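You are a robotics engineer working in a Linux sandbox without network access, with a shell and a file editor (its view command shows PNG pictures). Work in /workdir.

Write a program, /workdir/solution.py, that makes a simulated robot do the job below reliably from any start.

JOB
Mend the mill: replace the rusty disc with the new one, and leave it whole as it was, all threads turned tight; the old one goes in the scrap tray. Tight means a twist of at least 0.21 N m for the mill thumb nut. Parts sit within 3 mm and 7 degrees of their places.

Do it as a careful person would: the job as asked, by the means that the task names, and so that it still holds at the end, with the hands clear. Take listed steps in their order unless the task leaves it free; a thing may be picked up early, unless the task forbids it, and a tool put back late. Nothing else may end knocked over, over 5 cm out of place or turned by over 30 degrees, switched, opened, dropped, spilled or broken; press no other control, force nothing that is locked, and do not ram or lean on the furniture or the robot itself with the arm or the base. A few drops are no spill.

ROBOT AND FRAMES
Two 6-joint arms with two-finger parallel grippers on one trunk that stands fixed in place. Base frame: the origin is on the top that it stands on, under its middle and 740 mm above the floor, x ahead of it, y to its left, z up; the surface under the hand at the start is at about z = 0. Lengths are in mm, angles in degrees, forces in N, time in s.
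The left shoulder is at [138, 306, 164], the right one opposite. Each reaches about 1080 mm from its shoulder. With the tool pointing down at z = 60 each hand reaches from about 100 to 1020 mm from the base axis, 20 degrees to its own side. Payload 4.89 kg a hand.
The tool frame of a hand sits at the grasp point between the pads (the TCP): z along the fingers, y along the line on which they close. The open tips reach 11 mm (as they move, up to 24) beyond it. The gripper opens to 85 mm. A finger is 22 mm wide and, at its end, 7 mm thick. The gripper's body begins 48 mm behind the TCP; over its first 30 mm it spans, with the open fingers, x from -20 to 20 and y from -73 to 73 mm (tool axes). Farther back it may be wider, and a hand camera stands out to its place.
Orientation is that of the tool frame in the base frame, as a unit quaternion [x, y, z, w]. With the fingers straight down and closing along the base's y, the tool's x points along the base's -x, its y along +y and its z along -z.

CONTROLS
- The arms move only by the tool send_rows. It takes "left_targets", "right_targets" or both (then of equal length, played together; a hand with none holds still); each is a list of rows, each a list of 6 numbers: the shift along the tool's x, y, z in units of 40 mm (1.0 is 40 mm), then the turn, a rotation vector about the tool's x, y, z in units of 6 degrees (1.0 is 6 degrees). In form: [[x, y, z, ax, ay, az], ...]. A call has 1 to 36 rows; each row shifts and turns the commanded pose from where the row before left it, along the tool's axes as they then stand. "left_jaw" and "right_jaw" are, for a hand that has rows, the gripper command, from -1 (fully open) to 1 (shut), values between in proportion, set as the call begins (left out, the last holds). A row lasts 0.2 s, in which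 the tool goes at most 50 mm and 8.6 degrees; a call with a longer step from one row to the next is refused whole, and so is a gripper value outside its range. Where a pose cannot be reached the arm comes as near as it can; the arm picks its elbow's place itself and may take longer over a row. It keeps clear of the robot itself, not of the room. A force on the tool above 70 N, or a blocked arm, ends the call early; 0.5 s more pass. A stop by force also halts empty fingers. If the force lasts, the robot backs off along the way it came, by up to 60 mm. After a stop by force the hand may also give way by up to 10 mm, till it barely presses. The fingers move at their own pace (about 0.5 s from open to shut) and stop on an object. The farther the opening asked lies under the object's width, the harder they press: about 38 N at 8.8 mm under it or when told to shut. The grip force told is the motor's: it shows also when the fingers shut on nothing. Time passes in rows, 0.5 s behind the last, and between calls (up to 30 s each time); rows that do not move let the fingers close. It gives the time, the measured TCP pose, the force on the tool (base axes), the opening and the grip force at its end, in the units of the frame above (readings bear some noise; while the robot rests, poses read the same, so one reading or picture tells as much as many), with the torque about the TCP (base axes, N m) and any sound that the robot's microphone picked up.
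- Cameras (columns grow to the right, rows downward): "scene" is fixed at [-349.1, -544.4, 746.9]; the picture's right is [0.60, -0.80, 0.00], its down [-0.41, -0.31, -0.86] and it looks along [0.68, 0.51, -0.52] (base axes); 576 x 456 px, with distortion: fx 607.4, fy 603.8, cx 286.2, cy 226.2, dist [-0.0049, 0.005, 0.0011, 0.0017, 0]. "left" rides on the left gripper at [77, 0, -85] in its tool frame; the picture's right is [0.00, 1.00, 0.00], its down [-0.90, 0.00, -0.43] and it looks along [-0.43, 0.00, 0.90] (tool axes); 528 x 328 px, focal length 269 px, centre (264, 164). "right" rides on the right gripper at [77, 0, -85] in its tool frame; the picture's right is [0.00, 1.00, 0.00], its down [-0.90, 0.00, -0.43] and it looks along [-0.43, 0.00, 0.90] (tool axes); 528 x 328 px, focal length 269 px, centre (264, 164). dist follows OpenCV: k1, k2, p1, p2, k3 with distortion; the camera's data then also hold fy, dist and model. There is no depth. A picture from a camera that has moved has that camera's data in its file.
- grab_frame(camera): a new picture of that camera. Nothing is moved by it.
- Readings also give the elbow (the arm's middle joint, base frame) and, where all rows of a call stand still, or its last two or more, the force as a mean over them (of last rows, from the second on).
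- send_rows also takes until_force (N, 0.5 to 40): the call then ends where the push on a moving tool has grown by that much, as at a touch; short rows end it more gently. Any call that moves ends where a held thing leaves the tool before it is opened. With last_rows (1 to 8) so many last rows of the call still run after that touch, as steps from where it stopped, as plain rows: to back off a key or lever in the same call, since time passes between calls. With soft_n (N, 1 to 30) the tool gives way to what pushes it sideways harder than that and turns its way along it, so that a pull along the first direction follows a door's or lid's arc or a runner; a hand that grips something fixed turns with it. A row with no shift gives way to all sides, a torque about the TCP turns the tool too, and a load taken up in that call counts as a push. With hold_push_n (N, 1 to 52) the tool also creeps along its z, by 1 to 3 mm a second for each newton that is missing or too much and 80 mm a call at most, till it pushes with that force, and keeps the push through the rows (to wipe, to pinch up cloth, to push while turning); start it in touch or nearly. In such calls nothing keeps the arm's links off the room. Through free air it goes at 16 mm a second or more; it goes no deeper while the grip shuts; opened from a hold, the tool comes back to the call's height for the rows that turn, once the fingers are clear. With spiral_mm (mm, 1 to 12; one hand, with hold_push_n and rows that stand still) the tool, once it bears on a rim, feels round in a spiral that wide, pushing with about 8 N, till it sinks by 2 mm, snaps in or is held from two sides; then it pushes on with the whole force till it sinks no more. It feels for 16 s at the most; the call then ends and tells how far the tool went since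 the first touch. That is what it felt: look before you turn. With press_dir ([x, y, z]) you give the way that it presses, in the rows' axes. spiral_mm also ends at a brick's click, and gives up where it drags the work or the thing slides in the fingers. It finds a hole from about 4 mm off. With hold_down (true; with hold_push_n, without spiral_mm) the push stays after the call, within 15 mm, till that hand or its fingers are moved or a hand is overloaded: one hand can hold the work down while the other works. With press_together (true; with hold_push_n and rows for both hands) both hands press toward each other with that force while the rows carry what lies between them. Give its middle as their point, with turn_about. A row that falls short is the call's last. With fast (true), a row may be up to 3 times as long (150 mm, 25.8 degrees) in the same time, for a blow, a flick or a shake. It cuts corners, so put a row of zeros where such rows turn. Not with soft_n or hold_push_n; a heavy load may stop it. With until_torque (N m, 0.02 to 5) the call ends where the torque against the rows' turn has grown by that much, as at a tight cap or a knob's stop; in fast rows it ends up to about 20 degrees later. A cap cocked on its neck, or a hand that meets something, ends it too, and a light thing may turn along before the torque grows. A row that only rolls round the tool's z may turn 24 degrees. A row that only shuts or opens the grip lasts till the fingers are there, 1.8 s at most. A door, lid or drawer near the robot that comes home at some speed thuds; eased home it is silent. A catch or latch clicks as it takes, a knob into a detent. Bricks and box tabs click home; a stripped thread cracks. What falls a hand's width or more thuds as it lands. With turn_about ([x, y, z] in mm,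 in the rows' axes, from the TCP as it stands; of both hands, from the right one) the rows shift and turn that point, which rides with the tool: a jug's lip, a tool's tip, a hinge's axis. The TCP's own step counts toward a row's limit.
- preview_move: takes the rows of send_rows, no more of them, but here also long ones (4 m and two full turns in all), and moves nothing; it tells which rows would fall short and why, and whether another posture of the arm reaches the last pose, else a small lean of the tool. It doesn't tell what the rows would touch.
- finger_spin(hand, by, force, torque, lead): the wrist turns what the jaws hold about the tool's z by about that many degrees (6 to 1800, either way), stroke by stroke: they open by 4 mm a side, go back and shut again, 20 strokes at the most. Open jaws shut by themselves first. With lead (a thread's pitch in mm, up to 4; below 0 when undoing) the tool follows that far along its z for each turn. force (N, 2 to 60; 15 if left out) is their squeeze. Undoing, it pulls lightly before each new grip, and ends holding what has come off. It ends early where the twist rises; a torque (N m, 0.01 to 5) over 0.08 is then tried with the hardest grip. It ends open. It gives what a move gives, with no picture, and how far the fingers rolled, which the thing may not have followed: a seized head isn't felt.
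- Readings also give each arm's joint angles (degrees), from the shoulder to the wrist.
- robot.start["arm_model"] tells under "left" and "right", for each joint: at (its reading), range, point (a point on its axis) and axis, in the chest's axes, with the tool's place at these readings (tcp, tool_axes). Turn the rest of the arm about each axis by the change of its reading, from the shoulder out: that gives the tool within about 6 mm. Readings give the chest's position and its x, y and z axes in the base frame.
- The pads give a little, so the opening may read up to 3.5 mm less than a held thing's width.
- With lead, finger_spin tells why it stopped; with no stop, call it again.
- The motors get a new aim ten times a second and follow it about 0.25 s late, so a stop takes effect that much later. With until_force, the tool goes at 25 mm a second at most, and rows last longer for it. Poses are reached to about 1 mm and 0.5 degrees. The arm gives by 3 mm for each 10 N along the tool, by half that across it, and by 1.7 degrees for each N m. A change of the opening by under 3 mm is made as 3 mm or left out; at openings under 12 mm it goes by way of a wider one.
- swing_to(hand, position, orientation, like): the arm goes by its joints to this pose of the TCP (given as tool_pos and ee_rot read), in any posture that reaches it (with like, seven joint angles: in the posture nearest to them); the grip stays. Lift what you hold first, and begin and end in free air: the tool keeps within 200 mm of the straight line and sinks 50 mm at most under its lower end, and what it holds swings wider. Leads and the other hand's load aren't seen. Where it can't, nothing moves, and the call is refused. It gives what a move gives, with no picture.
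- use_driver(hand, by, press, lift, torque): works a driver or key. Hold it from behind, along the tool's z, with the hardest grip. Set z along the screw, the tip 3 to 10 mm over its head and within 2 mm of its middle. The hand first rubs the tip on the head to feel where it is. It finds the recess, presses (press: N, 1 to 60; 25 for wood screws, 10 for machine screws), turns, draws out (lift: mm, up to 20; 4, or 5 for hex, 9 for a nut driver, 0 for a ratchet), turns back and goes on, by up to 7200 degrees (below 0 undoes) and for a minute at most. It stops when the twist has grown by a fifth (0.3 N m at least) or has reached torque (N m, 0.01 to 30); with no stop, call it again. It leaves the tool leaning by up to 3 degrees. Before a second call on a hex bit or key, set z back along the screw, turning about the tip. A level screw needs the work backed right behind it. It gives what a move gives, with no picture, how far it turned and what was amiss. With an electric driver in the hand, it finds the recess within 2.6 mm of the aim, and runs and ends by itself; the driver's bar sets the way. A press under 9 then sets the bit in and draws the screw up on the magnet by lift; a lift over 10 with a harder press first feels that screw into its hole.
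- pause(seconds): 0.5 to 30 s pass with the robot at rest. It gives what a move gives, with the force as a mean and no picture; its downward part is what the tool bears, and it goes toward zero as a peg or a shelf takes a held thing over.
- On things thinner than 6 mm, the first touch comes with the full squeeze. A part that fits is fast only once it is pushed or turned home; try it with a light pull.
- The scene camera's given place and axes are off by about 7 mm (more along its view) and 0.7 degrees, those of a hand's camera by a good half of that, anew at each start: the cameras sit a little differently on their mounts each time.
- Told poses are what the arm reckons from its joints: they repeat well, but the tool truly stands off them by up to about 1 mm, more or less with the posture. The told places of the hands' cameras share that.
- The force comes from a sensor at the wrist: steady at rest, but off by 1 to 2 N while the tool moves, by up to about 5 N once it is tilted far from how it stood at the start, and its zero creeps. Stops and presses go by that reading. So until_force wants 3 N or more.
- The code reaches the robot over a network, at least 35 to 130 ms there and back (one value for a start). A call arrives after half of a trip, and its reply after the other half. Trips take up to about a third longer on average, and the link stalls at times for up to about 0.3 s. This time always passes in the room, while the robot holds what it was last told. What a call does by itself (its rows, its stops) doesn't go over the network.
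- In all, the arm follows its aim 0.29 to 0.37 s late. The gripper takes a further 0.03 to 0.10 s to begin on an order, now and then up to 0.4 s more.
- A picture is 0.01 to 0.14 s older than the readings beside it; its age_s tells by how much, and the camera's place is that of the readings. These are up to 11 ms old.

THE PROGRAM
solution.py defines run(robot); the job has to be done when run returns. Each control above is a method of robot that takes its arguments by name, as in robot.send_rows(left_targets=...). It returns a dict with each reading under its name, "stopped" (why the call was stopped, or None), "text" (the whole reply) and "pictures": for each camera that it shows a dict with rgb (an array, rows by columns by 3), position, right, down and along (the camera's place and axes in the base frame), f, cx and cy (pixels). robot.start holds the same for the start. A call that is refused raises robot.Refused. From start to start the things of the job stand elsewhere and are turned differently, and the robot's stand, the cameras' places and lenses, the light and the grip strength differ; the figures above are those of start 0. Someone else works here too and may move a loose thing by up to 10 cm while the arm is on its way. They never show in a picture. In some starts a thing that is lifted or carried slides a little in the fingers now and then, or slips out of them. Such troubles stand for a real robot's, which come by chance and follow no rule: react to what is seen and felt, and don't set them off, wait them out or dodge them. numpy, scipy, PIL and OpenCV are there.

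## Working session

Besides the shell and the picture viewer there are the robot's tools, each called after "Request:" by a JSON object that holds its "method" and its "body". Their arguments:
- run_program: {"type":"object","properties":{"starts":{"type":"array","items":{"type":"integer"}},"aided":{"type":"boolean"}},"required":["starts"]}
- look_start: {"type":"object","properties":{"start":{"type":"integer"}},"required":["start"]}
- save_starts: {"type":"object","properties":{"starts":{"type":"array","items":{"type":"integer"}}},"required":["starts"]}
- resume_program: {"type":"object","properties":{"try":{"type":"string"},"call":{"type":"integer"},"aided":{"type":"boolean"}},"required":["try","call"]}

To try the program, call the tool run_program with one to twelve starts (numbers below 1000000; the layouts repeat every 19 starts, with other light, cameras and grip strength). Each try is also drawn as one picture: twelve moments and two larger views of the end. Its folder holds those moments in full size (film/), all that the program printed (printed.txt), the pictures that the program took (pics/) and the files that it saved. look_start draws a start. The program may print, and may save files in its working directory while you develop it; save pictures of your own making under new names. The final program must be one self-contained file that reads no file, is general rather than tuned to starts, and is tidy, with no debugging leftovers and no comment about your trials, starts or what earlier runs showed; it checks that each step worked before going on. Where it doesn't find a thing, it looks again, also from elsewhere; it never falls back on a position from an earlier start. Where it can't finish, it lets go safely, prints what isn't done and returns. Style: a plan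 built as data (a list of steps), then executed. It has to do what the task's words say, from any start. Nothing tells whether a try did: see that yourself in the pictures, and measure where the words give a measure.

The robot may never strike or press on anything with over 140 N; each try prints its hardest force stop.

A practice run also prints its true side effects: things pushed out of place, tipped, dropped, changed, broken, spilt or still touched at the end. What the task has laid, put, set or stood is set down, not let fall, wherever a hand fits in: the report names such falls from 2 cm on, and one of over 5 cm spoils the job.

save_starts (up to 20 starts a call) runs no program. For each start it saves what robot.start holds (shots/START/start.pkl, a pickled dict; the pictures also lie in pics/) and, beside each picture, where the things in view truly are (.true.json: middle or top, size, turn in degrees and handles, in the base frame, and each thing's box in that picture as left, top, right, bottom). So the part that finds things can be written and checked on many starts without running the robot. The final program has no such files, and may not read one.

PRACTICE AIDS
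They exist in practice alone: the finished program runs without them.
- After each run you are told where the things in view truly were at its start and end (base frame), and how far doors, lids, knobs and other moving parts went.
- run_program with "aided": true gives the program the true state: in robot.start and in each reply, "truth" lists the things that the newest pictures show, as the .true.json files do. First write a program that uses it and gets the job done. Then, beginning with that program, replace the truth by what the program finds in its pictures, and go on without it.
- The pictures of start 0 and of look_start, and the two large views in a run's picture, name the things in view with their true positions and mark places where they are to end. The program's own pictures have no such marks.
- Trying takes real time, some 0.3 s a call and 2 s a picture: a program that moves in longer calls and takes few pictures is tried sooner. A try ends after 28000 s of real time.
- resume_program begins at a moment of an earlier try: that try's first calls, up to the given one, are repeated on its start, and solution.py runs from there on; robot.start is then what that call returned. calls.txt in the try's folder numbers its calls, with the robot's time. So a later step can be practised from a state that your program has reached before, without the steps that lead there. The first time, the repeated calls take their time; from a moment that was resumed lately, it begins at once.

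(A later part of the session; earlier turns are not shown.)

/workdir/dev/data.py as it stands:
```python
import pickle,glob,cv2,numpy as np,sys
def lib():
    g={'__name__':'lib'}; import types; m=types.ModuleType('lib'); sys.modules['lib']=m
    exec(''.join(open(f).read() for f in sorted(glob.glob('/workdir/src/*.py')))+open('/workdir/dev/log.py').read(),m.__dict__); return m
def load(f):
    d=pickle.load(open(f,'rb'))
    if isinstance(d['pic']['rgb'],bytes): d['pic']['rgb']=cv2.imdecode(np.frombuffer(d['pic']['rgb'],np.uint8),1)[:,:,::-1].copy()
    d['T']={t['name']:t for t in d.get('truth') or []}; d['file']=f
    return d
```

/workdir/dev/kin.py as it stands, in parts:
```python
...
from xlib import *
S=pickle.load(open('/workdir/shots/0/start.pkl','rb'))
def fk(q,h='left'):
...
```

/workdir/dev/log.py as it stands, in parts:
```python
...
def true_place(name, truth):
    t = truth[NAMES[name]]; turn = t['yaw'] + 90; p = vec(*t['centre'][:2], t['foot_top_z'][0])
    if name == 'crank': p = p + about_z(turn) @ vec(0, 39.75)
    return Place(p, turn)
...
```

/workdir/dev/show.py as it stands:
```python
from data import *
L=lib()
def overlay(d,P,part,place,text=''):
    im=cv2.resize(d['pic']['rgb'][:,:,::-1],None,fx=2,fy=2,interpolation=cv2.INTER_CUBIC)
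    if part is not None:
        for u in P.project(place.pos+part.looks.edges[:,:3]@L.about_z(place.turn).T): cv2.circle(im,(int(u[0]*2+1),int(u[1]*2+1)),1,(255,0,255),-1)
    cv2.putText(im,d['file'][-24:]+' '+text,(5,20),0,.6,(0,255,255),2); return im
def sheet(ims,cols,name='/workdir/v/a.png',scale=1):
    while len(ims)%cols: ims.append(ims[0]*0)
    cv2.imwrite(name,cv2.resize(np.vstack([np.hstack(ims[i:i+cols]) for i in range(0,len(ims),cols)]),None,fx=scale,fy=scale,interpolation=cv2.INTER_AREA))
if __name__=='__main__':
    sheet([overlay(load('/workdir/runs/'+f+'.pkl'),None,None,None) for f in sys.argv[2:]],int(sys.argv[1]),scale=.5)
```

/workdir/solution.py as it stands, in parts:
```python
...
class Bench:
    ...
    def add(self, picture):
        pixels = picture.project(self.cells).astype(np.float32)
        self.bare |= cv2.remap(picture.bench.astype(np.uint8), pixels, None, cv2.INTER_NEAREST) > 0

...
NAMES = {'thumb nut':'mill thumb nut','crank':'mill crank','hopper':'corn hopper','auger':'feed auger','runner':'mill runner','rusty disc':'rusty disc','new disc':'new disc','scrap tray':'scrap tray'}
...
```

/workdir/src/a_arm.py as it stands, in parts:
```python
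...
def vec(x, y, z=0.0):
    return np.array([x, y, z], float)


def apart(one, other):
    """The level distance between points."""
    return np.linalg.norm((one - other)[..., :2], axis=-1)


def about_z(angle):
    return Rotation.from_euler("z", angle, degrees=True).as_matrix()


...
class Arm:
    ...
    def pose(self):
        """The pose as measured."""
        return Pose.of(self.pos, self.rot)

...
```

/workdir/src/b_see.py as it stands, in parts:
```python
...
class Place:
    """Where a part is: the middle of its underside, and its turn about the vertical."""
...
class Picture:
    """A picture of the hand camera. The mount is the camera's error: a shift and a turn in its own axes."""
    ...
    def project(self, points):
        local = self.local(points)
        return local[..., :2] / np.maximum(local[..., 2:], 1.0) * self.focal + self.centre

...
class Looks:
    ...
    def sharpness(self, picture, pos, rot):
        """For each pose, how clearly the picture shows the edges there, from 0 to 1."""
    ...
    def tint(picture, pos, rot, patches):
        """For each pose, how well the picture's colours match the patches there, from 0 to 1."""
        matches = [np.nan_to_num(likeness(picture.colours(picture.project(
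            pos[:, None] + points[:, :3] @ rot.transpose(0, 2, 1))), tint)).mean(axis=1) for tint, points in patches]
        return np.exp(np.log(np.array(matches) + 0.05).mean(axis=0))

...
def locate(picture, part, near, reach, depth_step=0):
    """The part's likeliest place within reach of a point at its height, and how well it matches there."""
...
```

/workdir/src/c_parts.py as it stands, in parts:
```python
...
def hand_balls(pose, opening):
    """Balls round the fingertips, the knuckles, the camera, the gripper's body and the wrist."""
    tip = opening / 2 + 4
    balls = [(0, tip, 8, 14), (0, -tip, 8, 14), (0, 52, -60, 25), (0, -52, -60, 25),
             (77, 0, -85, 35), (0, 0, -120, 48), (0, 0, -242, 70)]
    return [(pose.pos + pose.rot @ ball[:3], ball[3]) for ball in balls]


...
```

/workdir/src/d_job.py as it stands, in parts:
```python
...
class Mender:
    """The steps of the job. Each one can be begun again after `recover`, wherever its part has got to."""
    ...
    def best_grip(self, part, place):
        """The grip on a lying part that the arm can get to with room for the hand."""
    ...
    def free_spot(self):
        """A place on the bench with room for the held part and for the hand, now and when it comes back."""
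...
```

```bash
        return next((grip for grip in sorted(grips, key=cost) if self.reaches(grip.pose(place))), None)

    def take_from_bench(self, part):
        for place in self.sightings(part):
            grip = self.best_grip(part, place)
            place = grip and self.inspect(part, place, grip)
            if place:
                self.lying[part] = place
                if not self.shut_on(part, grip.pose(place), part.height):
                    raise Trouble(f"the fingers did not get the {part.name}")
                return self.hold(part, grip)
        if part in self.lying and apart(self.lying[part].pos, self.mill.pos) < 15:
            self.mounted[part] = self.rest_of(part)
            del self.lying[part]
        raise Trouble(f"the {part.name} is not to be found within reach")

    def take_from_mill(self, part):
        grip = part.grips[0]
        if not self.shut_on(part, grip.pose(self.mounted[part]), SPINDLE_TOP):
            self.lying[part] = self.mill
            del self.mounted[part]
            raise Trouble(f"the {part.name} is not on the mill")
        self.hold(part, grip)

    def pick(self, part):
        """Takes the part up from wherever it is."""
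        if part in self.mounted:
            self.take_from_mill(part)
        elif self.held is not part:
            self.take_from_bench(part)
        self.lift()

    def lift(self):
        arm = self.arm
        rise = SPINDLE_TOP + 12 - self.underside()
        if self.over_spindle() and rise > 0 and arm.feel(arm.aim.raised(rise), 30, step=5):
            raise Trouble(f"the {self.held.name} does not come off")
        arm.move(arm.aim.raised(CLEAR_HEIGHT - self.underside()))

    # -- putting down

    def over_spindle(self):
        return apart(self.grip.place(self.arm.pose).pos, self.mill.pos) < 15

    def rest_of(self, part):
        """Where a part comes to rest when it is let down over the spindle."""
        return self.mill.raised(part.seat + (THREAD if part is NUT else 0))

    def let_go(self):
        """Opens the fingers and draws them clear, noting where that leaves the part."""
        arm, part = self.arm, self.held
        place = self.grip.place(arm.pose)
        if self.over_spindle():
            self.mounted[part] = replace(self.rest_of(part), turn=place.turn if part is NUT else self.mill.turn)
        else:
            self.lying[part] = replace(place, pos=vec(*place.pos[:2]))
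        self.held, arm.least_width = None, 0
        arm.move(arm.aim.at_height(arm.pos[2] + 0.6))
        arm.jaws(part.opening)
        top = SPINDLE_TOP if part in self.mounted else part.height
        arm.move(arm.aim.at_height(max(top + 45, arm.pos[2] + 20)))

    def set_down(self, place):
        """Lowers the held part till it bears on what lies under it, and lets go."""
        pose = self.grip.pose(place)
        self.travel(pose.raised(50))
        if not self.arm.feel(pose.raised(-12), 5, step=3):
            raise Trouble(f"the {self.held.name} did not come to rest")
        if self.underside() > place.pos[2] + 12 and not self.has_slid():
            self.bench.mark(place.pos, 50, 100)
            raise Trouble(f"something lies under the {self.held.name}")
        self.let_go()

    def free_spot(self):
        """A place on the bench with room for the held part and for the hand, now and when it comes back."""
        part, grips = self.held, {self.grip, self.held.grips[0]}
        turn = nearest(self.mill.turn, self.mill.turn + part.grips[0].yaw - self.grip.yaw, part.period)
        balls = [(about_z(turn) @ part.looks.middle, part.looks.radius)]
        balls += hand_balls(self.grip.pose(Place(vec(0, 0), turn)), part.opening)
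        balls += hand_balls(part.grips[0].pose(Place(vec(0, 0), self.mill.turn)), part.opening)
        spots = self.bench.cells[::2, ::2].reshape(-1, 3)
        room = self.bench.room(balls, spots, self.lying)
        cost = apart(spots, self.mill.pos + about_z(self.mill.turn) @ vec(*part.aside)) - 12 * np.minimum(room, 18)
        cost[(room < 3) | (apart(spots, self.arm.base) < 300)] = np.inf
        while np.isfinite(cost.min()):
            spot = spots[cost.argmin()]
            if all(self.reaches(grip.pose(Place(spot, turn if grip is self.grip else self.mill.turn))) for grip in grips):
                return Place(spot, turn)
            cost[apart(spots, spot) < 45] = np.inf
        raise Trouble(f"there is no room for the {part.name}")

    def thread_on(self):
        """Lowers the held part over the spindle till it is home, feeling for the hole and for the key."""
        arm, part = self.arm, self.held
        place = self.rest_of(part)
        above = self.grip.pose(place).raised(SPINDLE_TOP - place.pos[2])
        self.travel(above.raised(40))
        if self.has_slid():
            raise Trouble(f"the {part.name} has slid in the fingers")
        arm.settle(above.raised(25))
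        twists = iter((6, -6, 12, -12, 18, -18, 24, -24, 30))
        for _ in range(15):
            entered = self.underside() < SPINDLE_TOP - 14
            arm.feel(self.grip.pose(place).raised(-5), 12 if entered else 6, step=5)
            gap = self.underside() - place.pos[2]
            if gap < 3.5:
                return
            if not entered and self.underside() < SPINDLE_TOP - 14:
                continue
            if self.has_slid():
                raise Trouble(f"the {part.name} has slid in the fingers")
            if abs(gap - part.key) < 2.5:
                place = replace(place, turn=self.mill.turn + next(twists, 0))
                arm.move(arm.aim.raised(3))
                arm.move(self.grip.pose(place).at_height(arm.aim.pos[2]))
            else:
                arm.spiral(5, 8)
                place = replace(place, pos=vec(*self.grip.place(arm.pose).pos[:2], place.pos[2]))
        raise Trouble(f"the {part.name} does not go home")

    # -- the nut

    def grip_nut(self, stroke):
        """Shuts the fingers on the nut's flats, with the wrist wound back for that stroke."""
        arm, place = self.arm, self.mounted[NUT]
        self.travel(Pose(self.mill.pos + (SPINDLE_TOP + 45) * UP, arm.aim.yaw))
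        yaw = nearest(NUT.grips[0].yaw, arm.aim.yaw - arm.wind - stroke / 2 - place.turn, NUT.period)
        grip = replace(NUT.grips[0], yaw=yaw)
        arm.move(grip.pose(place).at_height(SPINDLE_TOP + 45))
        if not self.shut_on(NUT, grip.pose(place), SPINDLE_TOP):
            raise Trouble("the fingers did not get the thumb nut")
        return grip

    def turn_nut(self, stroke, **options):
        """Turns the nut along its thread; tells whether the stroke ran to its end."""
        arm, place = self.arm, self.mounted[NUT]
        before = arm.wind
        done = arm.roll(stroke, -PITCH * stroke / 360, **options)
        turned = stroke if done else arm.wind - before
        height = np.clip(place.pos[2] + PITCH * turned / 360, NUT.seat, NUT.seat + THREAD + PITCH)
        self.mounted[NUT] = Place(vec(*place.pos[:2], height), place.turn + turned)
        return done

    def regrip_nut(self, grip, stroke):
        """Opens, winds the wrist back and shuts again; tells the new grip."""
        arm, grip = self.arm, replace(grip, yaw=grip.yaw - stroke)
        arm.jaws(42)
        arm.roll(-stroke)
        arm.settle(grip.pose(self.mounted[NUT]))
        arm.jaws(0)
        if abs(arm.width - NUT.width) > 3:
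            raise Trouble("the fingers lost the thumb nut")
        return grip

    # -- the steps

    def clear_right_arm(self):
        for pose in [self.right_arm.aim.at_height(480), *RIGHT_ARM_WAY]:
            self.right_arm.move(pose)

    def find_mill(self):
        """Finds the mill, then looks at it from four sides, which also tells how the camera sits."""
        self.mount, pictures = np.zeros(6), []
        for view in WIDE_VIEWS:
            self.travel(view)
            pictures.append(self.look())
        mill, quality = max((locate(picture, MILL, picture.target, 400) for picture in pictures), key=lambda f: f[1])
        if quality > MILL.sure - 0.2:
            self.travel(Pose(mill.pos + (CLEAR_HEIGHT + 20) * UP))
            pictures.append(self.look())
            mill, quality = locate(pictures[-1], MILL, mill.pos, 50)
        if quality < MILL.sure - 0.2:
            raise Trouble("the mill is not to be seen")
        for shift, yaw, lean in ((vec(0, 0, 225), 90, 0), (vec(0, 0, 225), -90, 0), (vec(30, 0, 280), 0, -20)):
            self.travel(Pose(mill.pos + shift, yaw, lean))
            pictures.append(self.look())
        mount, mill, misfit = calibrate(pictures[len(WIDE_VIEWS):], mill.turned_near(0, 360))
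        if misfit > 0.8:
            raise Trouble("the views of the mill do not agree")
        self.mount, self.mill = mount, mill
        self.mounted = {part: mill.raised(part.seat) for part in (OLD_DISC, RUNNER, AUGER, HOPPER, CRANK, NUT)}
        for picture in pictures:
            picture.remount(mount)
            self.bench.add(picture)

    def survey(self):
        """Maps the free bench and finds the scrap tray."""
        for view in self.bench_views():
            self.travel(view)
            picture = self.look()
            self.bench.add(picture)
            tray, quality = locate(picture, TRAY, picture.target, 450)
            if quality > TRAY.sure and TRAY not in self.lying:
                self.lying[TRAY] = tray.turned_near(self.mill.turn, TRAY.period)
        if TRAY not in self.lying:
            self.find_tray()

    def unscrew(self):
        """Undoes the nut till it follows a light pull."""
        arm = self.arm
        grip = self.grip_nut(STROKE)
        for _ in range(13):
            if not self.turn_nut(STROKE):
                raise Trouble("the thumb nut does not turn")
            near_end = self.mounted[NUT].pos[2] > NUT.seat + THREAD - 2 * PITCH
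            if near_end and not arm.feel(arm.aim.raised(6), 7, step=2) and arm.width > NUT.width - 3:
                return self.hold(NUT, grip)
            grip = self.regrip_nut(grip, STROKE)
        raise Trouble("the thumb nut does not come off its thread")

    def lay_aside(self, part):
        self.pick(part)
        self.set_down(self.free_spot())
        if not self.inspect(part, self.lying[part], self.grip):
            raise Trouble(f"the {part.name} is not where it was put")

    def scrap(self):
        self.pick(OLD_DISC)
        tray = self.find_tray()
        places = [Place(tray.pos + TRAY_FLOOR * UP, self.mill.turn + turn) for turn in (0, 45, -45, 90, -90, 135)]
        place = next((place for place in places if self.reaches(self.grip.pose(place))), None)
        if not place:
            raise Trouble("the scrap tray is out of reach")
        self.set_down(place)
        if apart(self.find_tray().pos, self.lying[OLD_DISC].pos) > 30:
            raise Trouble("the rusty disc missed the scrap tray")

    def put_on(self, part):
        if part in self.mounted:
            self.lay_aside(part)
        self.pick(part)
        if self.grip is not part.grips[0]:
            raise Trouble(f"the {part.name} lay awkwardly")
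        self.thread_on()
        self.let_go()

    def tighten(self):
        """Runs the nut down till the twist rises, then draws it tight by small turns."""
        arm = self.arm
        grip = self.grip_nut(-STROKE)
        for _ in range(13):
            near_end = self.mounted[NUT].pos[2] < NUT.seat + 1.6 * PITCH
            if not self.turn_nut(-STROKE, step=9 if near_end else 22.5, until_torque=0.12):
                break
            grip = self.regrip_nut(grip, -STROKE)
        else:
            raise Trouble("the thumb nut does not take its thread")
        for _ in range(15):
            if not self.turn_nut(-4, step=2) or arm.twist > TIGHT:
                break
        if arm.twist < TIGHT:
            raise Trouble("the thumb nut does not draw tight")
        self.withdraw()
        if self.mounted[NUT].pos[2] > NUT.seat + 2 * PITCH:
            raise Trouble("the thumb nut binds above its seat")

    def check_mill(self):
        self.travel(Pose(self.mill.pos + (CLEAR_HEIGHT + 20) * UP))
        place, quality = locate(self.look(), MILL, self.mill.pos, 20)
        self.travel(WIDE_VIEWS[-1])
        if quality < MILL.sure or apart(place.pos, self.mill.pos) > 3 or abs(nearest(place.turn - self.mill.turn, 0, 360)) > 7:
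            raise Trouble("the mill does not look as it did")

    # -- when something goes wrong

    def withdraw(self):
        """Opens the empty fingers a little and draws them straight up."""
        arm = self.arm
        arm.jaws(min(max(arm.width + 14, 35), 85))
        arm.move(arm.aim.at_height(max(arm.pos[2], CLEAR_HEIGHT + 20)))

    def fingers_empty(self):
        on_spindle = apart(self.arm.pos, self.mill.pos) < 15 and self.arm.pos[2] < SPINDLE_TOP + 25
        return self.arm.width < (11 if on_spindle else 3)

    def recover(self):
        """Leaves the hand empty, open and high up. A held part goes to a free spot or, failing that, straight down."""
        for tries_left in (3, 2, 1, 0):
            try:
                if self.held and self.fingers_empty():
                    self.let_go()
                elif self.held and tries_left > 1:
                    self.lift()
                    self.set_down(self.free_spot())
                elif self.held:
                    self.arm.feel(self.arm.aim.at_height(10), 5)
                    self.let_go()
                return self.withdraw()
            except Trouble:
                continue


PLAN = [
    ("move the right arm out of the way", Mender.clear_right_arm),
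    ("find the mill", Mender.find_mill),
    ("look over the bench", Mender.survey),
    ("undo the thumb nut", Mender.unscrew),
    ("take off the thumb nut", Mender.lay_aside, NUT),
    ("take off the crank", Mender.lay_aside, CRANK),
    ("take off the hopper", Mender.lay_aside, HOPPER),
    ("take off the auger", Mender.lay_aside, AUGER),
    ("take off the runner", Mender.lay_aside, RUNNER),
    ("put the rusty disc in the scrap tray", Mender.scrap),
    ("lay the new disc ready", Mender.lay_aside, NEW_DISC),
    ("put on the new disc", Mender.put_on, NEW_DISC),
    ("put on the runner", Mender.put_on, RUNNER),
    ("put on the auger", Mender.put_on, AUGER),
    ("put on the hopper", Mender.put_on, HOPPER),
    ("put on the crank", Mender.put_on, CRANK),
    ("put on the thumb nut", Mender.put_on, NUT),
    ("screw the thumb nut tight", Mender.tighten),
    ("check the mill and draw the hand clear", Mender.check_mill),
]


def succeeds(mender, title, step, *arguments):
    for _ in range(ATTEMPTS):
        try:
            step(mender, *arguments)
            return True
        except Trouble as trouble:
            print(f"Could not {title}: {trouble}.")
            mender.recover()
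    return False


def run(robot):
    mender = Mender(robot)
    for number, step in enumerate(PLAN):
        if not succeeds(mender, *step):
            print("Not done: " + "; ".join(title for title, *_ in PLAN[number:]) + ".")
            return
    print("The mill is mended.")
E
cat > dev/log.py <<'E'


# ---- development only
import pickle, sys
NAMES = {'thumb nut':'mill thumb nut','crank':'mill crank','hopper':'corn hopper','auger':'feed auger','runner':'mill runner','rusty disc':'rusty disc','new disc':'new disc','scrap tray':'scrap tray','mill':'corn hopper'}
class Tap:
    def __init__(s, robot):
        s.r = robot; s.start = robot.start; s.Refused = robot.Refused; s.n = 0; s.k = 0; s.f = open('log.txt','w',buffering=1); s.truth = {}; s.seen = {}; s.m = None; s.last = robot.start
        s.keep(robot.start)
    def keep(s, r):
        s.seen = {t['name']: t for t in r.get('truth') or []}; s.truth.update(s.seen)
    def __getattr__(s, name):
        def call(**k):
            who = []; f = sys._getframe(1)
            while f and len(who) < 4:
                if f.f_code.co_name not in ('wrapped', '<genexpr>', 'follow'): who.append(f.f_code.co_name)
                f = f.f_back
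            s.n += 1
            r = getattr(s.r, name)(**k)
            if name == 'grab_frame':
                s.keep(r); s.k += 1; p = dict(r['pictures'][k['camera']]); m = s.m
                p['rgb'] = cv2.imencode('.png', p['rgb'][:, :, ::-1])[1].tobytes()
                held = getattr(m.held, 'name', None)
                pickle.dump(dict(pic=p, truth=r.get('truth'), pos=m.arm.pos, rot=m.arm.rot, width=m.arm.width, held=held, who=who, step=s.step_, call=s.n,
                                 grip=m.grip and (m.grip.offset, m.grip.yaw, m.grip.lean), mount=m.mount, mill=m.mill and (m.mill.pos, m.mill.turn),
                                 lying={q.name: (l.pos, l.turn) for q, l in m.lying.items()}), open('p%03d.pkl' % s.k, 'wb'))
                o = ''
                if held and NAMES[held] in s.seen:
                    t = true_place(held, s.seen); e = m.grip.place(m.arm.pose)
                    o = 'HELD %s off %s turn %.1f tilt %s' % (held, np.round(about_z(-m.arm.pose.yaw) @ (t.pos - e.pos), 1), nearest(t.turn - e.turn, 0, m.held.period), s.seen[NAMES[held]]['tilt'])
                print(s.n, 'PIC p%03d' % s.k, who[1:3], o, file=s.f)
            elif name != 'preview_move':
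                h = 'right' if 'right_targets' in k else 'left'; R = Rotation.from_quat(r[h+'_ee_rot']).as_matrix(); s.last = r
                ex = {a: b for a, b in r.items() if not a.startswith(('left_', 'right_', 'chest', 'pictures', 'truth', 'text', 'arm_model', 't', 'stopped')) and 'allow' not in a}
                st = (r['stopped'] or '').replace('(left hand)', '').replace('the force on the tool changed by as much as was asked', 'FORCE').replace('; the commanded pose is now the measured one', '')
                if who[1] != 'look' or st or ex: print(s.n, 't%.0f' % r['t'], '<'.join(who[1:]), r[h+'_tool_pos'], 'yaw %.1f tilt %.1f' % (math.degrees(math.atan2(-R[0,1], R[1,1])), math.degrees(math.acos(min(1, -R[2,2])))), 'F', r[h+'_contact_force'], 'T', r[h+'_torque'][2], 'w', r[h+'_width'], st[:160], ex or '', file=s.f)
            elif 'every row is in reach' not in r['text']: print(s.n, 'preview', who[2:], r['text'][:140].replace('\n',' '), file=s.f)
            return r
        return call
    step_ = ''
def true_place(name, truth):
    t = truth[NAMES[name]]; turn = t['yaw'] + 90; p = vec(*t['centre'][:2], t['foot_top_z'][0])
    if name == 'crank': p = p + about_z(turn) @ vec(0, 39.75)
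    return Place(p, turn)
TAP = []
def note(text):
    if TAP: print('   #', text, file=TAP[0].f)
_init = Mender.__init__
def init(self, robot): _init(self, robot); robot.m = self
Mender.__init__ = init
_succeeds = succeeds
def succeeds(mender, title, step, *a):
    TAP[0].step_ = title; note('STEP ' + title)
    def wrapped(*a):
        try: step(*a)
        except Trouble as t: note('TROUBLE %s' % t); raise
    return _succeeds(mender, title, wrapped, *a)
_locate = locate
def locate(picture, part, near, reach, depth_step=0):
    p, q = _locate(picture, part, near, reach, depth_step)
    if TAP and sys._getframe(1).f_code.co_name not in ('calibrate', 'fit_at'):
        s = TAP[0]; o = ''
        if NAMES[part.name] in s.truth:
            t = true_place(part.name, s.truth); o = 'err %s %.1f tilt %s%s' % (np.round(p.pos - t.pos, 1), nearest(p.turn - t.turn, 0, part.period), s.truth[NAMES[part.name]]['tilt'], '' if NAMES[part.name] in s.seen else ' (not in view)')
        k = s.m.lying.get(part)
        note('LOCATE %s q %.2f at %s %.0f reach %d %s %s' % (part.name, q, np.round(p.pos[:2], 1), p.turn, reach, 'known %.1f %.1f' % (apart(k.pos, p.pos), nearest(p.turn - k.turn, 0, part.period)) if k else '', o))
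    return p, q
_calibrate = calibrate
def calibrate(*a):
    r = _calibrate(*a); note('CALIBRATE mount %s mill %s %.1f misfit %.2f' % (np.round(r[0], 1), np.round(r[1].pos[:2], 1), r[1].turn, r[2])); return r
_slide_of = slide_of
def slide_of(*a):
    r = _slide_of(*a); note('SLIDE %s %.1f' % (a[1].name, r)); return r
def _spy(name):
    old = getattr(Mender, name)
    def wrapped(self, *a):
        r = old(self, *a); note('%s %s' % (name.upper(), (np.round(r.pos - self.mill.pos)[:2], round(r.turn)) if isinstance(r, Place) else r and (r.yaw, r.lean))); return r
    setattr(Mender, name, wrapped)
_spy('free_spot'); _spy('best_grip')
_run = run
def run(robot): TAP[:] = [Tap(robot)]; _run(TAP[0])
E
cd dev && cat > cal.py <<'E'
from data import *
import time
L=lib(); out={}
for run in sorted(glob.glob('/workdir/runs/01[78]_start*')):
    D=[load(f'{run}/p{i:03d}.pkl') for i in range(1,7)]
    t=time.time()
    true=L.true_place('hopper',D[2]['T']).pos*[1,1,0]
    P=[L.Picture(d['pic'],np.zeros(6)) for d in D]
    fs=[L.locate(p,L.MILL,p.target,400) for p in P[:2]]
    m,q=max(fs,key=lambda f:f[1]); m,q2=L.locate(P[2],L.MILL,m.pos,50); t1=time.time()
    mount,mill,res=L.calibrate(P[2:],m.turned_near(0,360))
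    print(run[-8:],round(q,2),round(q2,2),np.round(m.pos-true)[:2],round(m.turn),np.round(mount,1),np.round(mill.pos-true,2)[:2],round(mill.turn,1),round(res,2),'t %.1f %.1f'%(t1-t,time.time()-t1))
    out[run]=(mount,mill.pos,mill.turn)
pickle.dump(out,open('/workdir/v/cal.pkl','wb'))
E
python cal.py
```

```text
7_start0 1.44 1.46 [-1.  3.] 0 [-3.  -0.7 -1.7 -0.4 -0.1 -0.1] [-0.11  0.04] -0.2 0.2 t 2.0 2.6
_start12 1.34 1.36 [-0. -3.] 0 [ 3.6 -1.6  4.2 -0.2  0.   0. ] [0.06 0.39] 0.6 0.16 t 1.8 2.7
8_start1 1.35 1.48 [-4. -2.] 0 [ 1.5  3.2 -1.8 -0.1 -0.1  0.4] [-0.36 -0.61] -0.3 0.12 t 1.9 2.6
_start10 1.12 1.33 [-3. -1.] 1 [ 0.4 -0.7  5.9 -0.2  0.1  0.1] [-0.53 -0.18] 0.6 0.15 t 1.9 2.8
_start11 1.15 1.42 [2. 5.] 0 [-3.1 -0.7 -2.8  0.1 -0.5  0.3] [0.18 0.15] 0.4 0.18 t 1.7 3.0
_start13 1.38 1.35 [ 2. -0.] 0 [ 1.5 -1.1  3.6  0.3 -0.1 -0.5] [0.14 0.36] 0.2 0.18 t 1.7 2.8
_start14 1.4 1.46 [-3.  4.] 0 [-2.3 -1.9  3.2 -0.8 -0.2 -0.1] [-0.24  0.4 ] -0.4 0.21 t 1.7 2.5
8_start2 1.36 1.46 [4. 1.] 1 [ 0.  -3.6 -1.4  0.1 -0.2  0.5] [-0.01  0.07] 0.2 0.17 t 1.9 3.2
8_start3 1.07 1.33 [-1. -4.] 1 [ 1.7 -1.4  5.4 -0.2  0.5  0.1] [0.19 0.05] 0.2 0.19 t 1.8 2.7
8_start4 1.1 1.47 [-7. -0.] 0 [-0.7  4.3  4.9 -0.2  0.2 -0.2] [-0.68 -0.31] 0.1 0.21 t 1.7 2.7
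8_start5 1.37 1.46 [-4. -3.] 0 [ 3.   3.4  0.1 -0.2 -0.1  0.4] [0.29 0.26] -0.6 0.15 t 1.8 3.0
8_start6 1.37 1.31 [-2. -5.] 0 [ 3.7  2.3 -5.5 -0.1  0.2  0.6] [-0.43  0.42] 0.3 0.17 t 1.8 2.6
8_start7 1.08 1.49 [-3. -4.] 0 [ 2.2  2.8 -0.1 -0.1  0.4  0.2] [ 0.19 -0.26] 0.3 0.13 t 1.8 2.3
8_start9 1.06 1.03 [-8.  1.] -2 [ 0.3  2.8 14.4 -0.1  0.1 -0.1] [0.09 0.19] -0.1 0.26 t 1.8 2.7
```

```bash
cd /workdir/dev && cat > spots.py <<'E'
from show import *
C=pickle.load(open('/workdir/v/cal.pkl','rb')); ims=[]
class R: start=pickle.load(open('/workdir/shots/0/start.pkl','rb'))
for run,(mount,mp,mt) in list(C.items()):
    m=L.Mender(R()); m.mill=L.Place(mp,mt); m.reaches=lambda p:True
    D=[load(f'{run}/p{i:03d}.pkl') for i in range(1,10)]; P=[L.Picture(d['pic'],mount) for d in D]
    for p in P: m.bench.add(p)
    T={}
    for d in D: T.update(d['T'])
    m.lying[L.TRAY]=L.true_place('scrap tray',T); nd=L.true_place('new disc',T)
    qs=[L.locate(p,L.NEW_DISC,p.target,450) for p in (P[1],P[0],P[6],P[7])]
    tq=[L.locate(p,L.TRAY,p.target,450) for p in (P[7],P[8],P[6])]
    out=[]
    h=cv2.morphologyEx(m.bench.heights,cv2.MORPH_OPEN,np.ones((4,4)))
    im=np.zeros(h.shape+(3,),np.uint8); im[h==0]=(90,140,90); im[h==25]=(0,200,220); im[h==45]=(40,40,180)
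    im=cv2.resize(im,None,fx=2,fy=2,interpolation=cv2.INTER_NEAREST)
    px=lambda p:(int((p[1]+700)/2.5),int((p[0]+100)/2.5))
    for part in (L.NUT,L.CRANK,L.HOPPER,L.AUGER,L.RUNNER,L.NEW_DISC):
        g=part.grips[0]
        if part is L.NEW_DISC:
            g=m.best_grip(part,nd); out.append((g.yaw,g.lean,round(float(m.bench.room(L.hand_balls(g.pose(nd),72),L.vec(0,0),m.lying)))))
            for c,r in L.hand_balls(g.pose(nd),72): cv2.circle(im,px(c),int(r/2.5),(255,255,0),1)
        m.held,m.grip=part,g
        try: s=m.free_spot()
        except L.Trouble as t: out.append(str(t)); continue
        room=min(m.bench.room(L.hand_balls(gg.pose(s if gg is g else L.Place(s.pos,mt)),part.opening),L.vec(0,0),m.lying) for gg in (g,part.grips[0]))
        m.lying[part]=s; out.append((*np.round(s.pos-mp)[:2].astype(int).tolist(),int(room)))
        cv2.circle(im,px(s.pos+L.about_z(s.turn)@part.looks.middle),int(part.looks.radius/2.5),(255,255,255),1); cv2.putText(im,part.name[:2],px(s.pos),0,.4,(255,255,255))
    cv2.circle(im,px(m.arm.base),120,(0,0,255),1); cv2.putText(im,run[-8:],(5,20),0,.6,(0,255,255),2)
    print(run[-8:],out,'disc',[(round(q,2),round(L.apart(p.pos,nd.pos))) for p,q in qs],'tray',[(round(q,2),round(L.apart(p.pos,m.lying[L.TRAY].pos))) for p,q in tq]); ims.append(im[:400,60:620])
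sheet(ims[2:],3)
E
python spots.py
```

```text
7_start0 [(200, 370, 21), (110, 170, 21), (310, 470, 52), (150, 490, 29), (210, 200, 17), (90, 0, 53), (320, 200, 26)] disc [(0.89, 269), (1.43, 3), (1.12, 2), (0.94, 270)] tray [(1.58, 2), (1.51, 3), (1.6, 5)]
_start12 [(190, 380, 17), (110, 170, 21), (310, 470, 55), (150, 490, 29), (210, 200, 17), (90, 0, 35), (320, 200, 26)] disc [(1.41, 2), (0.94, 391), (0.97, 392), (0.95, 516)] tray [(1.61, 3), (1.25, 5), (1.62, 3)]
8_start1 [(200, 371, 21), (100, 171, 17), (310, 471, 46), (150, 491, 29), (210, 201, 17), (90, 0, 117), (320, 201, 26)] disc [(1.51, 2), (1.12, 5), (1.51, 3), (1.01, 324)] tray [(1.64, 4), (1.5, 3), (1.65, 5)]
_start10 [(191, 380, 18), (101, 170, 17), (301, 470, 50), (141, 490, 29), (211, 200, 17), (90, 0, 39), (321, 200, 26)] disc [(1.16, 2), (1.5, 1), (0.91, 363), (0.95, 367)] tray [(1.59, 3), (1.51, 2), (1.59, 7)]
_start11 [(190, 380, 18), (100, 170, 17), (310, 470, 50), (150, 490, 29), (210, 200, 17), (90, 0, 60), (320, 200, 26)] disc [(1.13, 0), (1.37, 1), (0.92, 534), (0.94, 331)] tray [(1.65, 3), (1.33, 4), (1.58, 6)]
_start13 [(190, 380, 18), (110, 170, 21), (310, 470, 53), (150, 490, 29), (210, 200, 17), (90, 0, 44), (320, 200, 26)] disc [(1.11, 0), (1.28, 1), (1.12, 1), (1.05, 631)] tray [(1.63, 2), (1.46, 4), (1.61, 2)]
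_start14 [(200, 370, 21), (110, 170, 21), (310, 470, 52), (150, 490, 29), (210, 200, 17), (90, 20, 20), (320, 200, 26)] disc [(0.83, 373), (1.23, 3), (1.16, 2), (0.89, 434)] tray [(1.6, 1), (1.49, 3), (1.56, 1)]
8_start2 [(190, 380, 18), (110, 170, 21), (310, 470, 52), (150, 490, 29), (210, 200, 17), (90, 0, 32), (320, 200, 26)] disc [(1.31, 1), (1.04, 49), (1.52, 1), (1.17, 2)] tray [(1.59, 2), (1.38, 3), (1.65, 4)]
8_start3 [(190, 380, 18), (110, 170, 21), (310, 470, 52), (150, 490, 29), (210, 200, 17), (90, 0, 14), (320, 200, 26)] disc [(1.54, 2), (1.43, 4), (1.49, 1), (1.39, 2)] tray [(1.6, 3), (1.42, 4), (1.63, 5)]
8_start4 [(191, 380, 18), (101, 170, 17), (311, 470, 52), (151, 490, 29), (211, 200, 17), (90, 0, 37), (321, 200, 26)] disc [(1.4, 2), (0.91, 276), (1.61, 1), (0.93, 281)] tray [(1.59, 3), (1.44, 2), (1.6, 6)]
8_start5 [(200, 370, 21), (100, 170, 17), (320, 470, 40), (160, 490, 29), (210, 200, 17), (90, 0, 100), (320, 200, 26)] disc [(1.24, 1), (1.4, 4), (1.55, 1), (1.38, 4)] tray [(1.62, 4), (1.49, 2), (1.63, 7)]
8_start6 [(190, 380, 18), (100, 170, 17), (310, 470, 50), (150, 490, 29), (210, 200, 17), (90, 0, 31), (320, 200, 26)] disc [(1.43, 1), (1.46, 2), (1.19, 1), (0.98, 319)] tray [(1.55, 3), (1.17, 3), (1.64, 5)]
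8_start7 [(190, 380, 18), (110, 170, 21), (310, 470, 51), (150, 490, 29), (210, 200, 17), (90, 0, 51), (320, 200, 26)] disc [(1.29, 0), (1.48, 0), (1.22, 0), (0.93, 397)] tray [(1.64, 4), (1.45, 3), (1.6, 5)]
8_start9 [(200, 370, 21), (110, 170, 21), (310, 470, 51), (150, 490, 29), (210, 200, 17), (90, 0, 56), (320, 200, 26)] disc [(1.17, 1), (1.29, 3), (0.96, 329), (0.99, 992)] tray [(1.61, 3), (1.46, 3), (1.55, 5)]
```

View /workdir/v/a.png

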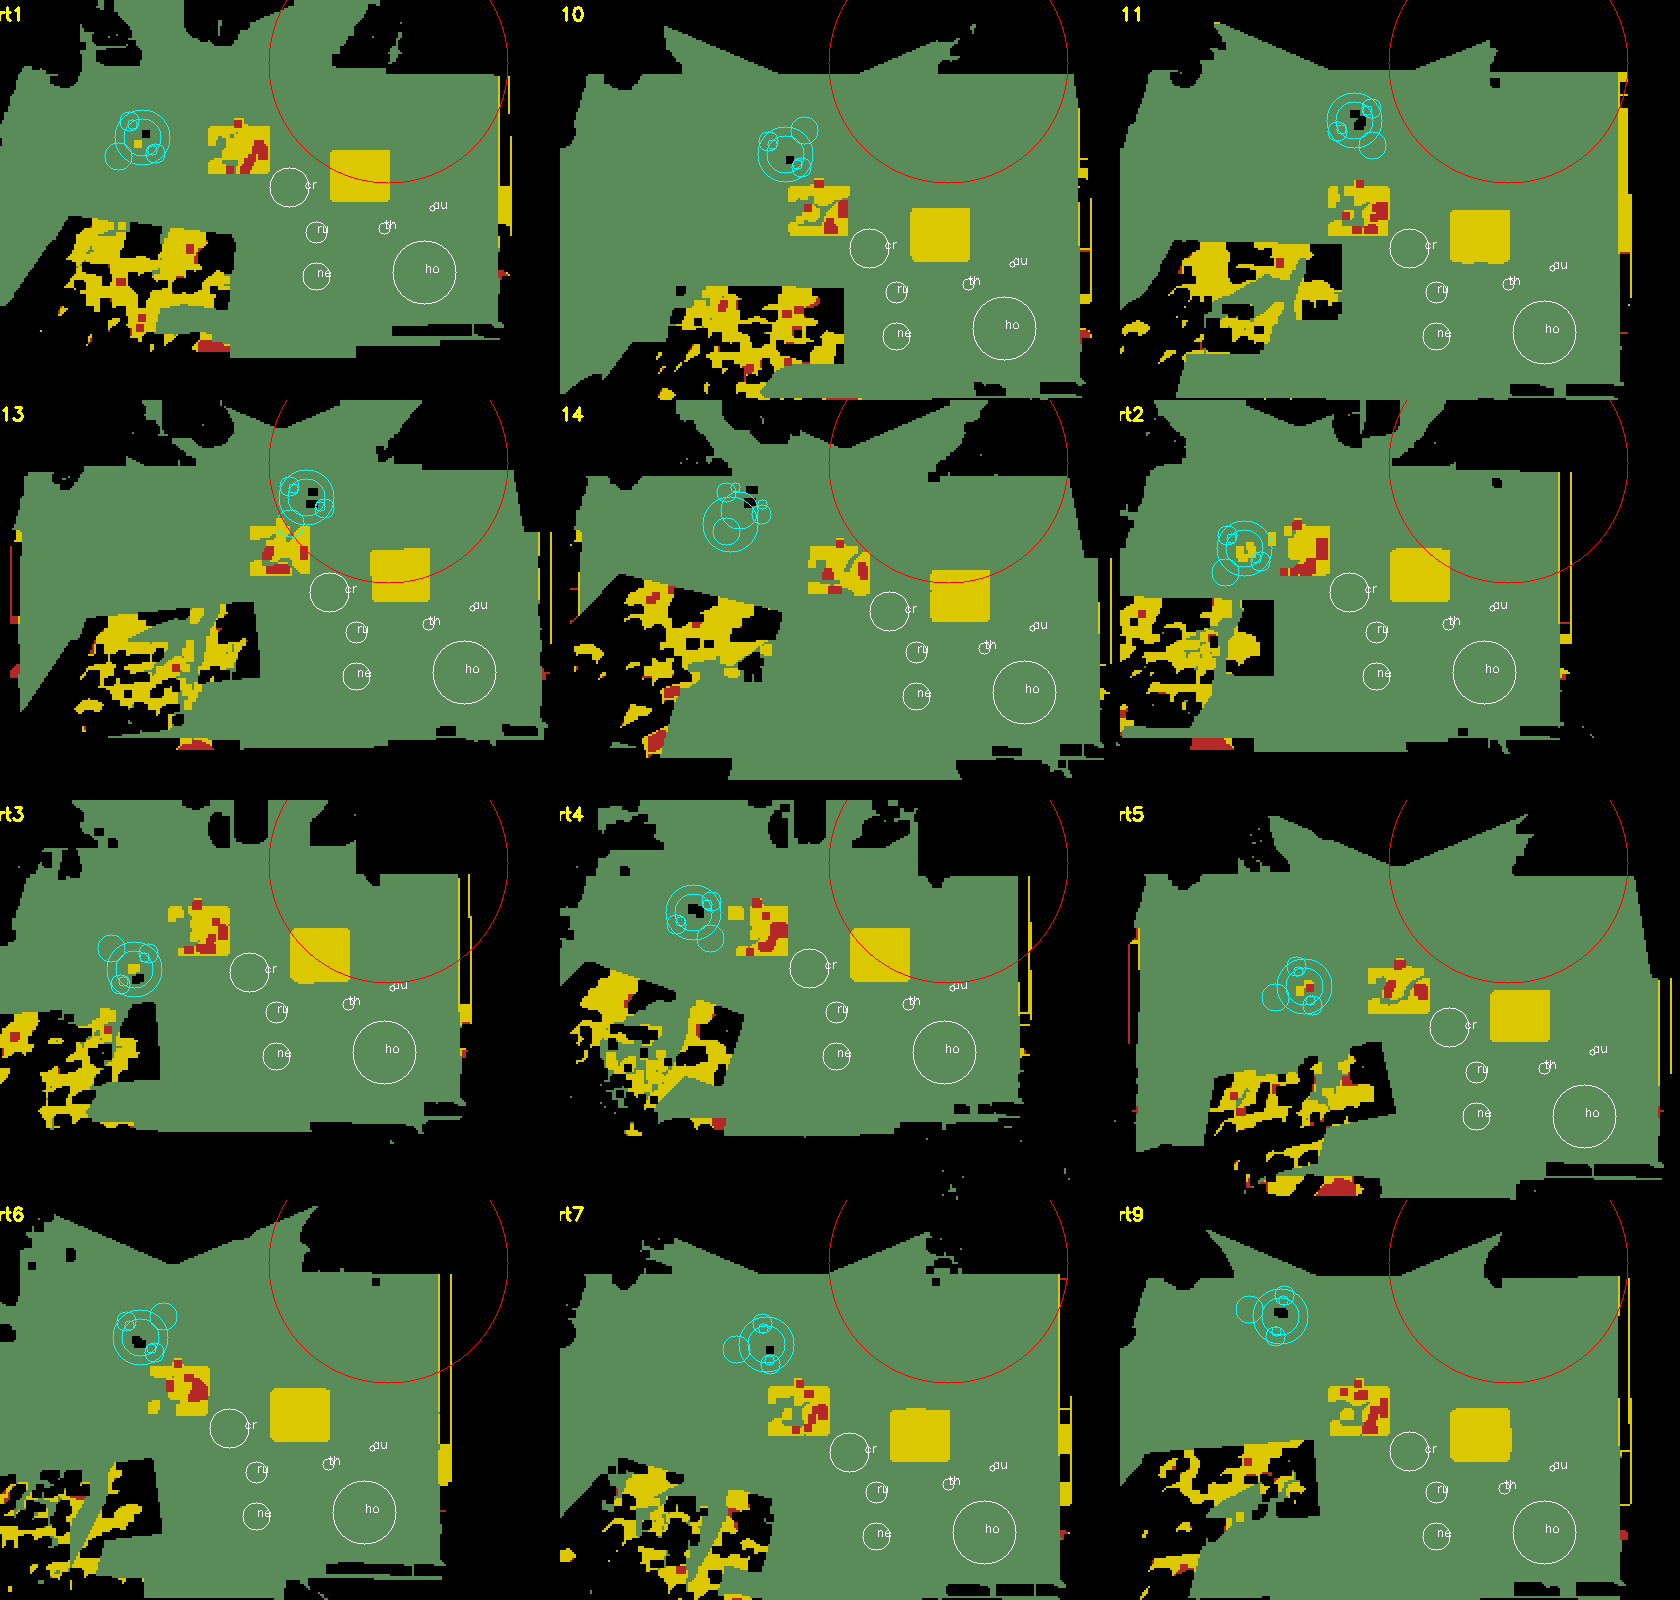

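```bash
cd /workdir/dev && nproc && cat > comp.py <<'E'
from show import *
from multiprocessing import Pool
import os
cv2.setNumThreads(1)
C=pickle.load(open('/workdir/v/cal.pkl','rb'))
PARTS={p.name:p for p in (L.NUT,L.CRANK,L.HOPPER,L.AUGER,L.RUNNER,L.OLD_DISC,L.NEW_DISC,L.TRAY)}
def job(a):
    f,mount=a; d=load(f); out=[]
    if d['held'] or d['pos'][2]<200: return out
    P=L.Picture(d['pic'],mount)
    if P.axes[2,2]>-0.8: return out
    for n,p in PARTS.items():
        e,q=L.locate(P,p,P.target,450 if d['pos'][2]>320 else 250)
        pl=L.true_place(n,d['T']) if L.NAMES[n] in d['T'] else None
        vis=False; dist=0
        if pl is not None and pl.pos[2]<3:
            u=P.project(pl.pos+p.height*L.UP); vis=bool(60<u[0]<468 and 35<u[1]<205); dist=np.linalg.norm(pl.pos-P.position)
        true=pl is not None and pl.pos[2]<3 and L.apart(pl.pos,e.pos)<12
        pos,rot=e.pos[None],L.about_z(e.turn)[None]
        out.append((n,true,vis,dist,float(p.looks.sharpness(P,pos,rot)[0]),[float(p.looks.tint(P,pos,rot,[pa])[0])-.05 for pa in p.looks.patches],q,f,e.pos,e.turn))
    return out
if __name__=='__main__':
    jobs=[(f,c[0]) for run,c in C.items() for f in sorted(glob.glob(run+'/p*.pkl'))]
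    with Pool(os.cpu_count()) as pool: R=sum(pool.map(job,jobs,4),[])
    pickle.dump(R,open('/workdir/v/comp.pkl','wb'))
E
time OMP_NUM_THREADS=1 OPENBLAS_NUM_THREADS=1 python comp.py && python - <<'E'
import pickle,numpy as np
R=pickle.load(open('/workdir/v/comp.pkl','rb'))
np.set_printoptions(precision=2,suppress=True,linewidth=200)
for n in sorted({r[0] for r in R}):
    T=[r for r in R if r[0]==n and r[1] and r[2]]; F=[r for r in R if r[0]==n and not r[1]]; M=[r for r in F if r[2]]
    print(n,'true',len(T),'false',len(F),'missed',len(M),[int(r[3]) for r in M][:12])
    for name,fn in (('q',lambda r:r[6]),('sharp',lambda r:r[4]),('min',lambda r:min(r[5])),('s*geo',lambda r:r[4]*np.prod(np.array(r[5])+.01)**(1/len(r[5]))),('s+min',lambda r:r[4]+min(r[5]))):
        print('   ',name,np.percentile([fn(r) for r in T],[0,5,20,50]) if T else '',np.percentile([fn(r) for r in F],[50,90,98,100]))
    if T: print('    patches true',np.percentile([r[5] for r in T],5,axis=0),np.percentile([r[5] for r in T],50,axis=0))
E
```

```text
2
auger true 10 false 204 missed 0 []
    q [1.36 1.37 1.44 1.5 ] [0.9  0.98 1.04 1.08]
    sharp [0.59 0.61 0.63 0.65] [0.49 0.57 0.61 0.65]
    min [0.52 0.55 0.62 0.69] [0.27 0.37 0.38 0.42]
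    s*geo [0.43 0.44 0.49 0.53] [0.18 0.22 0.24 0.25]
    s+min [1.14 1.16 1.25 1.35] [0.76 0.87 0.91 0.93]
    patches true [0.55 0.85 0.68] [0.72 0.9  0.77]
crank true 19 false 172 missed 0 []
    q [0.99 1.28 1.37 1.55] [0.79 0.89 0.97 1.02]
    sharp [0.61 0.61 0.63 0.66] [0.38 0.49 0.51 0.56]
    min [-0.    0.37  0.45  0.68] [0.03 0.26 0.3  0.37]
    s*geo [0.15 0.38 0.44 0.55] [0.11 0.17 0.2  0.22]
    s+min [0.61 0.98 1.1  1.37] [0.49 0.59 0.65 0.7 ]
    patches true [0.43 0.63 0.46 0.57] [0.94 0.75 0.78 0.83]
hopper true 10 false 215 missed 0 []
    q [1.09 1.17 1.28 1.47] [0.71 0.86 0.89 0.91]
    sharp [0.53 0.55 0.59 0.64] [0.22 0.3  0.34 0.37]
    min [0.34 0.35 0.36 0.56] [0.3  0.4  0.44 0.46]
    s*geo [0.28 0.32 0.38 0.5 ] [0.1  0.15 0.17 0.18]
    s+min [0.88 0.9  0.94 1.21] [0.51 0.67 0.75 0.76]
    patches true [0.65 0.35 0.63 0.61] [0.78 0.56 0.86 0.85]
new disc true 57 false 150 missed 4 [553, 527, 406, 409]
    q [0.96 1.12 1.2  1.41] [0.9  0.99 1.03 1.05]
    sharp [0.41 0.45 0.48 0.55] [0.26 0.36 0.41 0.45]
    min [0.29 0.35 0.48 0.73] [0.38 0.46 0.48 0.49]
    s*geo [0.21 0.28 0.32 0.45] [0.15 0.2  0.23 0.25]
    s+min [0.82 0.91 1.04 1.27] [0.65 0.72 0.81 0.83]
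    patches true [0.35 0.45 0.61 0.42] [0.86 0.83 0.83 0.83]
runner true 13 false 207 missed 0 []
    q [1.13 1.14 1.2  1.37] [0.77 0.82 0.85 0.87]
    sharp [0.51 0.51 0.52 0.56] [0.25 0.32 0.34 0.39]
    min [0.46 0.47 0.49 0.69] [0.28 0.39 0.43 0.44]
    s*geo [0.3  0.3  0.34 0.43] [0.12 0.14 0.16 0.16]
    s+min [1.   1.   1.03 1.23] [0.55 0.65 0.68 0.75]
    patches true [0.51 0.47 0.69 0.54] [0.79 0.7  0.83 0.77]
rusty disc true 0 false 225 missed 0 []
    q  [0.54 1.08 1.11 1.13]
    sharp  [0.36 0.66 0.69 0.69]
    min  [0.01 0.1  0.17 0.19]
    s*geo  [0.04 0.18 0.19 0.2 ]
    s+min  [0.41 0.66 0.69 0.69]
scrap tray true 52 false 153 missed 4 [526, 517, 510, 524]
    q [1.17 1.35 1.45 1.5 ] [1.1  1.63 1.68 1.74]
    sharp [0.65 0.66 0.7  0.73] [0.43 0.74 0.76 0.76]
    min [0.21 0.43 0.6  0.69] [0.56 0.79 0.85 0.91]
    s*geo [0.3  0.42 0.5  0.53] [0.26 0.63 0.67 0.71]
    s+min [0.91 1.15 1.32 1.4 ] [0.95 1.52 1.59 1.65]
    patches true [0.43 0.6  0.63] [0.74 0.74 0.76]
thumb nut true 25 false 183 missed 1 [459]
    q [0.88 1.19 1.49 1.53] [0.68 0.85 0.89 0.92]
    sharp [0.38 0.6  0.61 0.63] [0.31 0.36 0.38 0.42]
    min [0.24 0.32 0.74 0.81] [0.2  0.45 0.48 0.49]
    s*geo [0.17 0.32 0.52 0.54] [0.1  0.16 0.18 0.19]
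    s+min [0.62 0.95 1.37 1.44] [0.54 0.77 0.81 0.83]
    patches true [0.32 0.8 ] [0.81 0.9 ]
real	4m12.581s
user	8m1.560s
sys	0m14.638s
```

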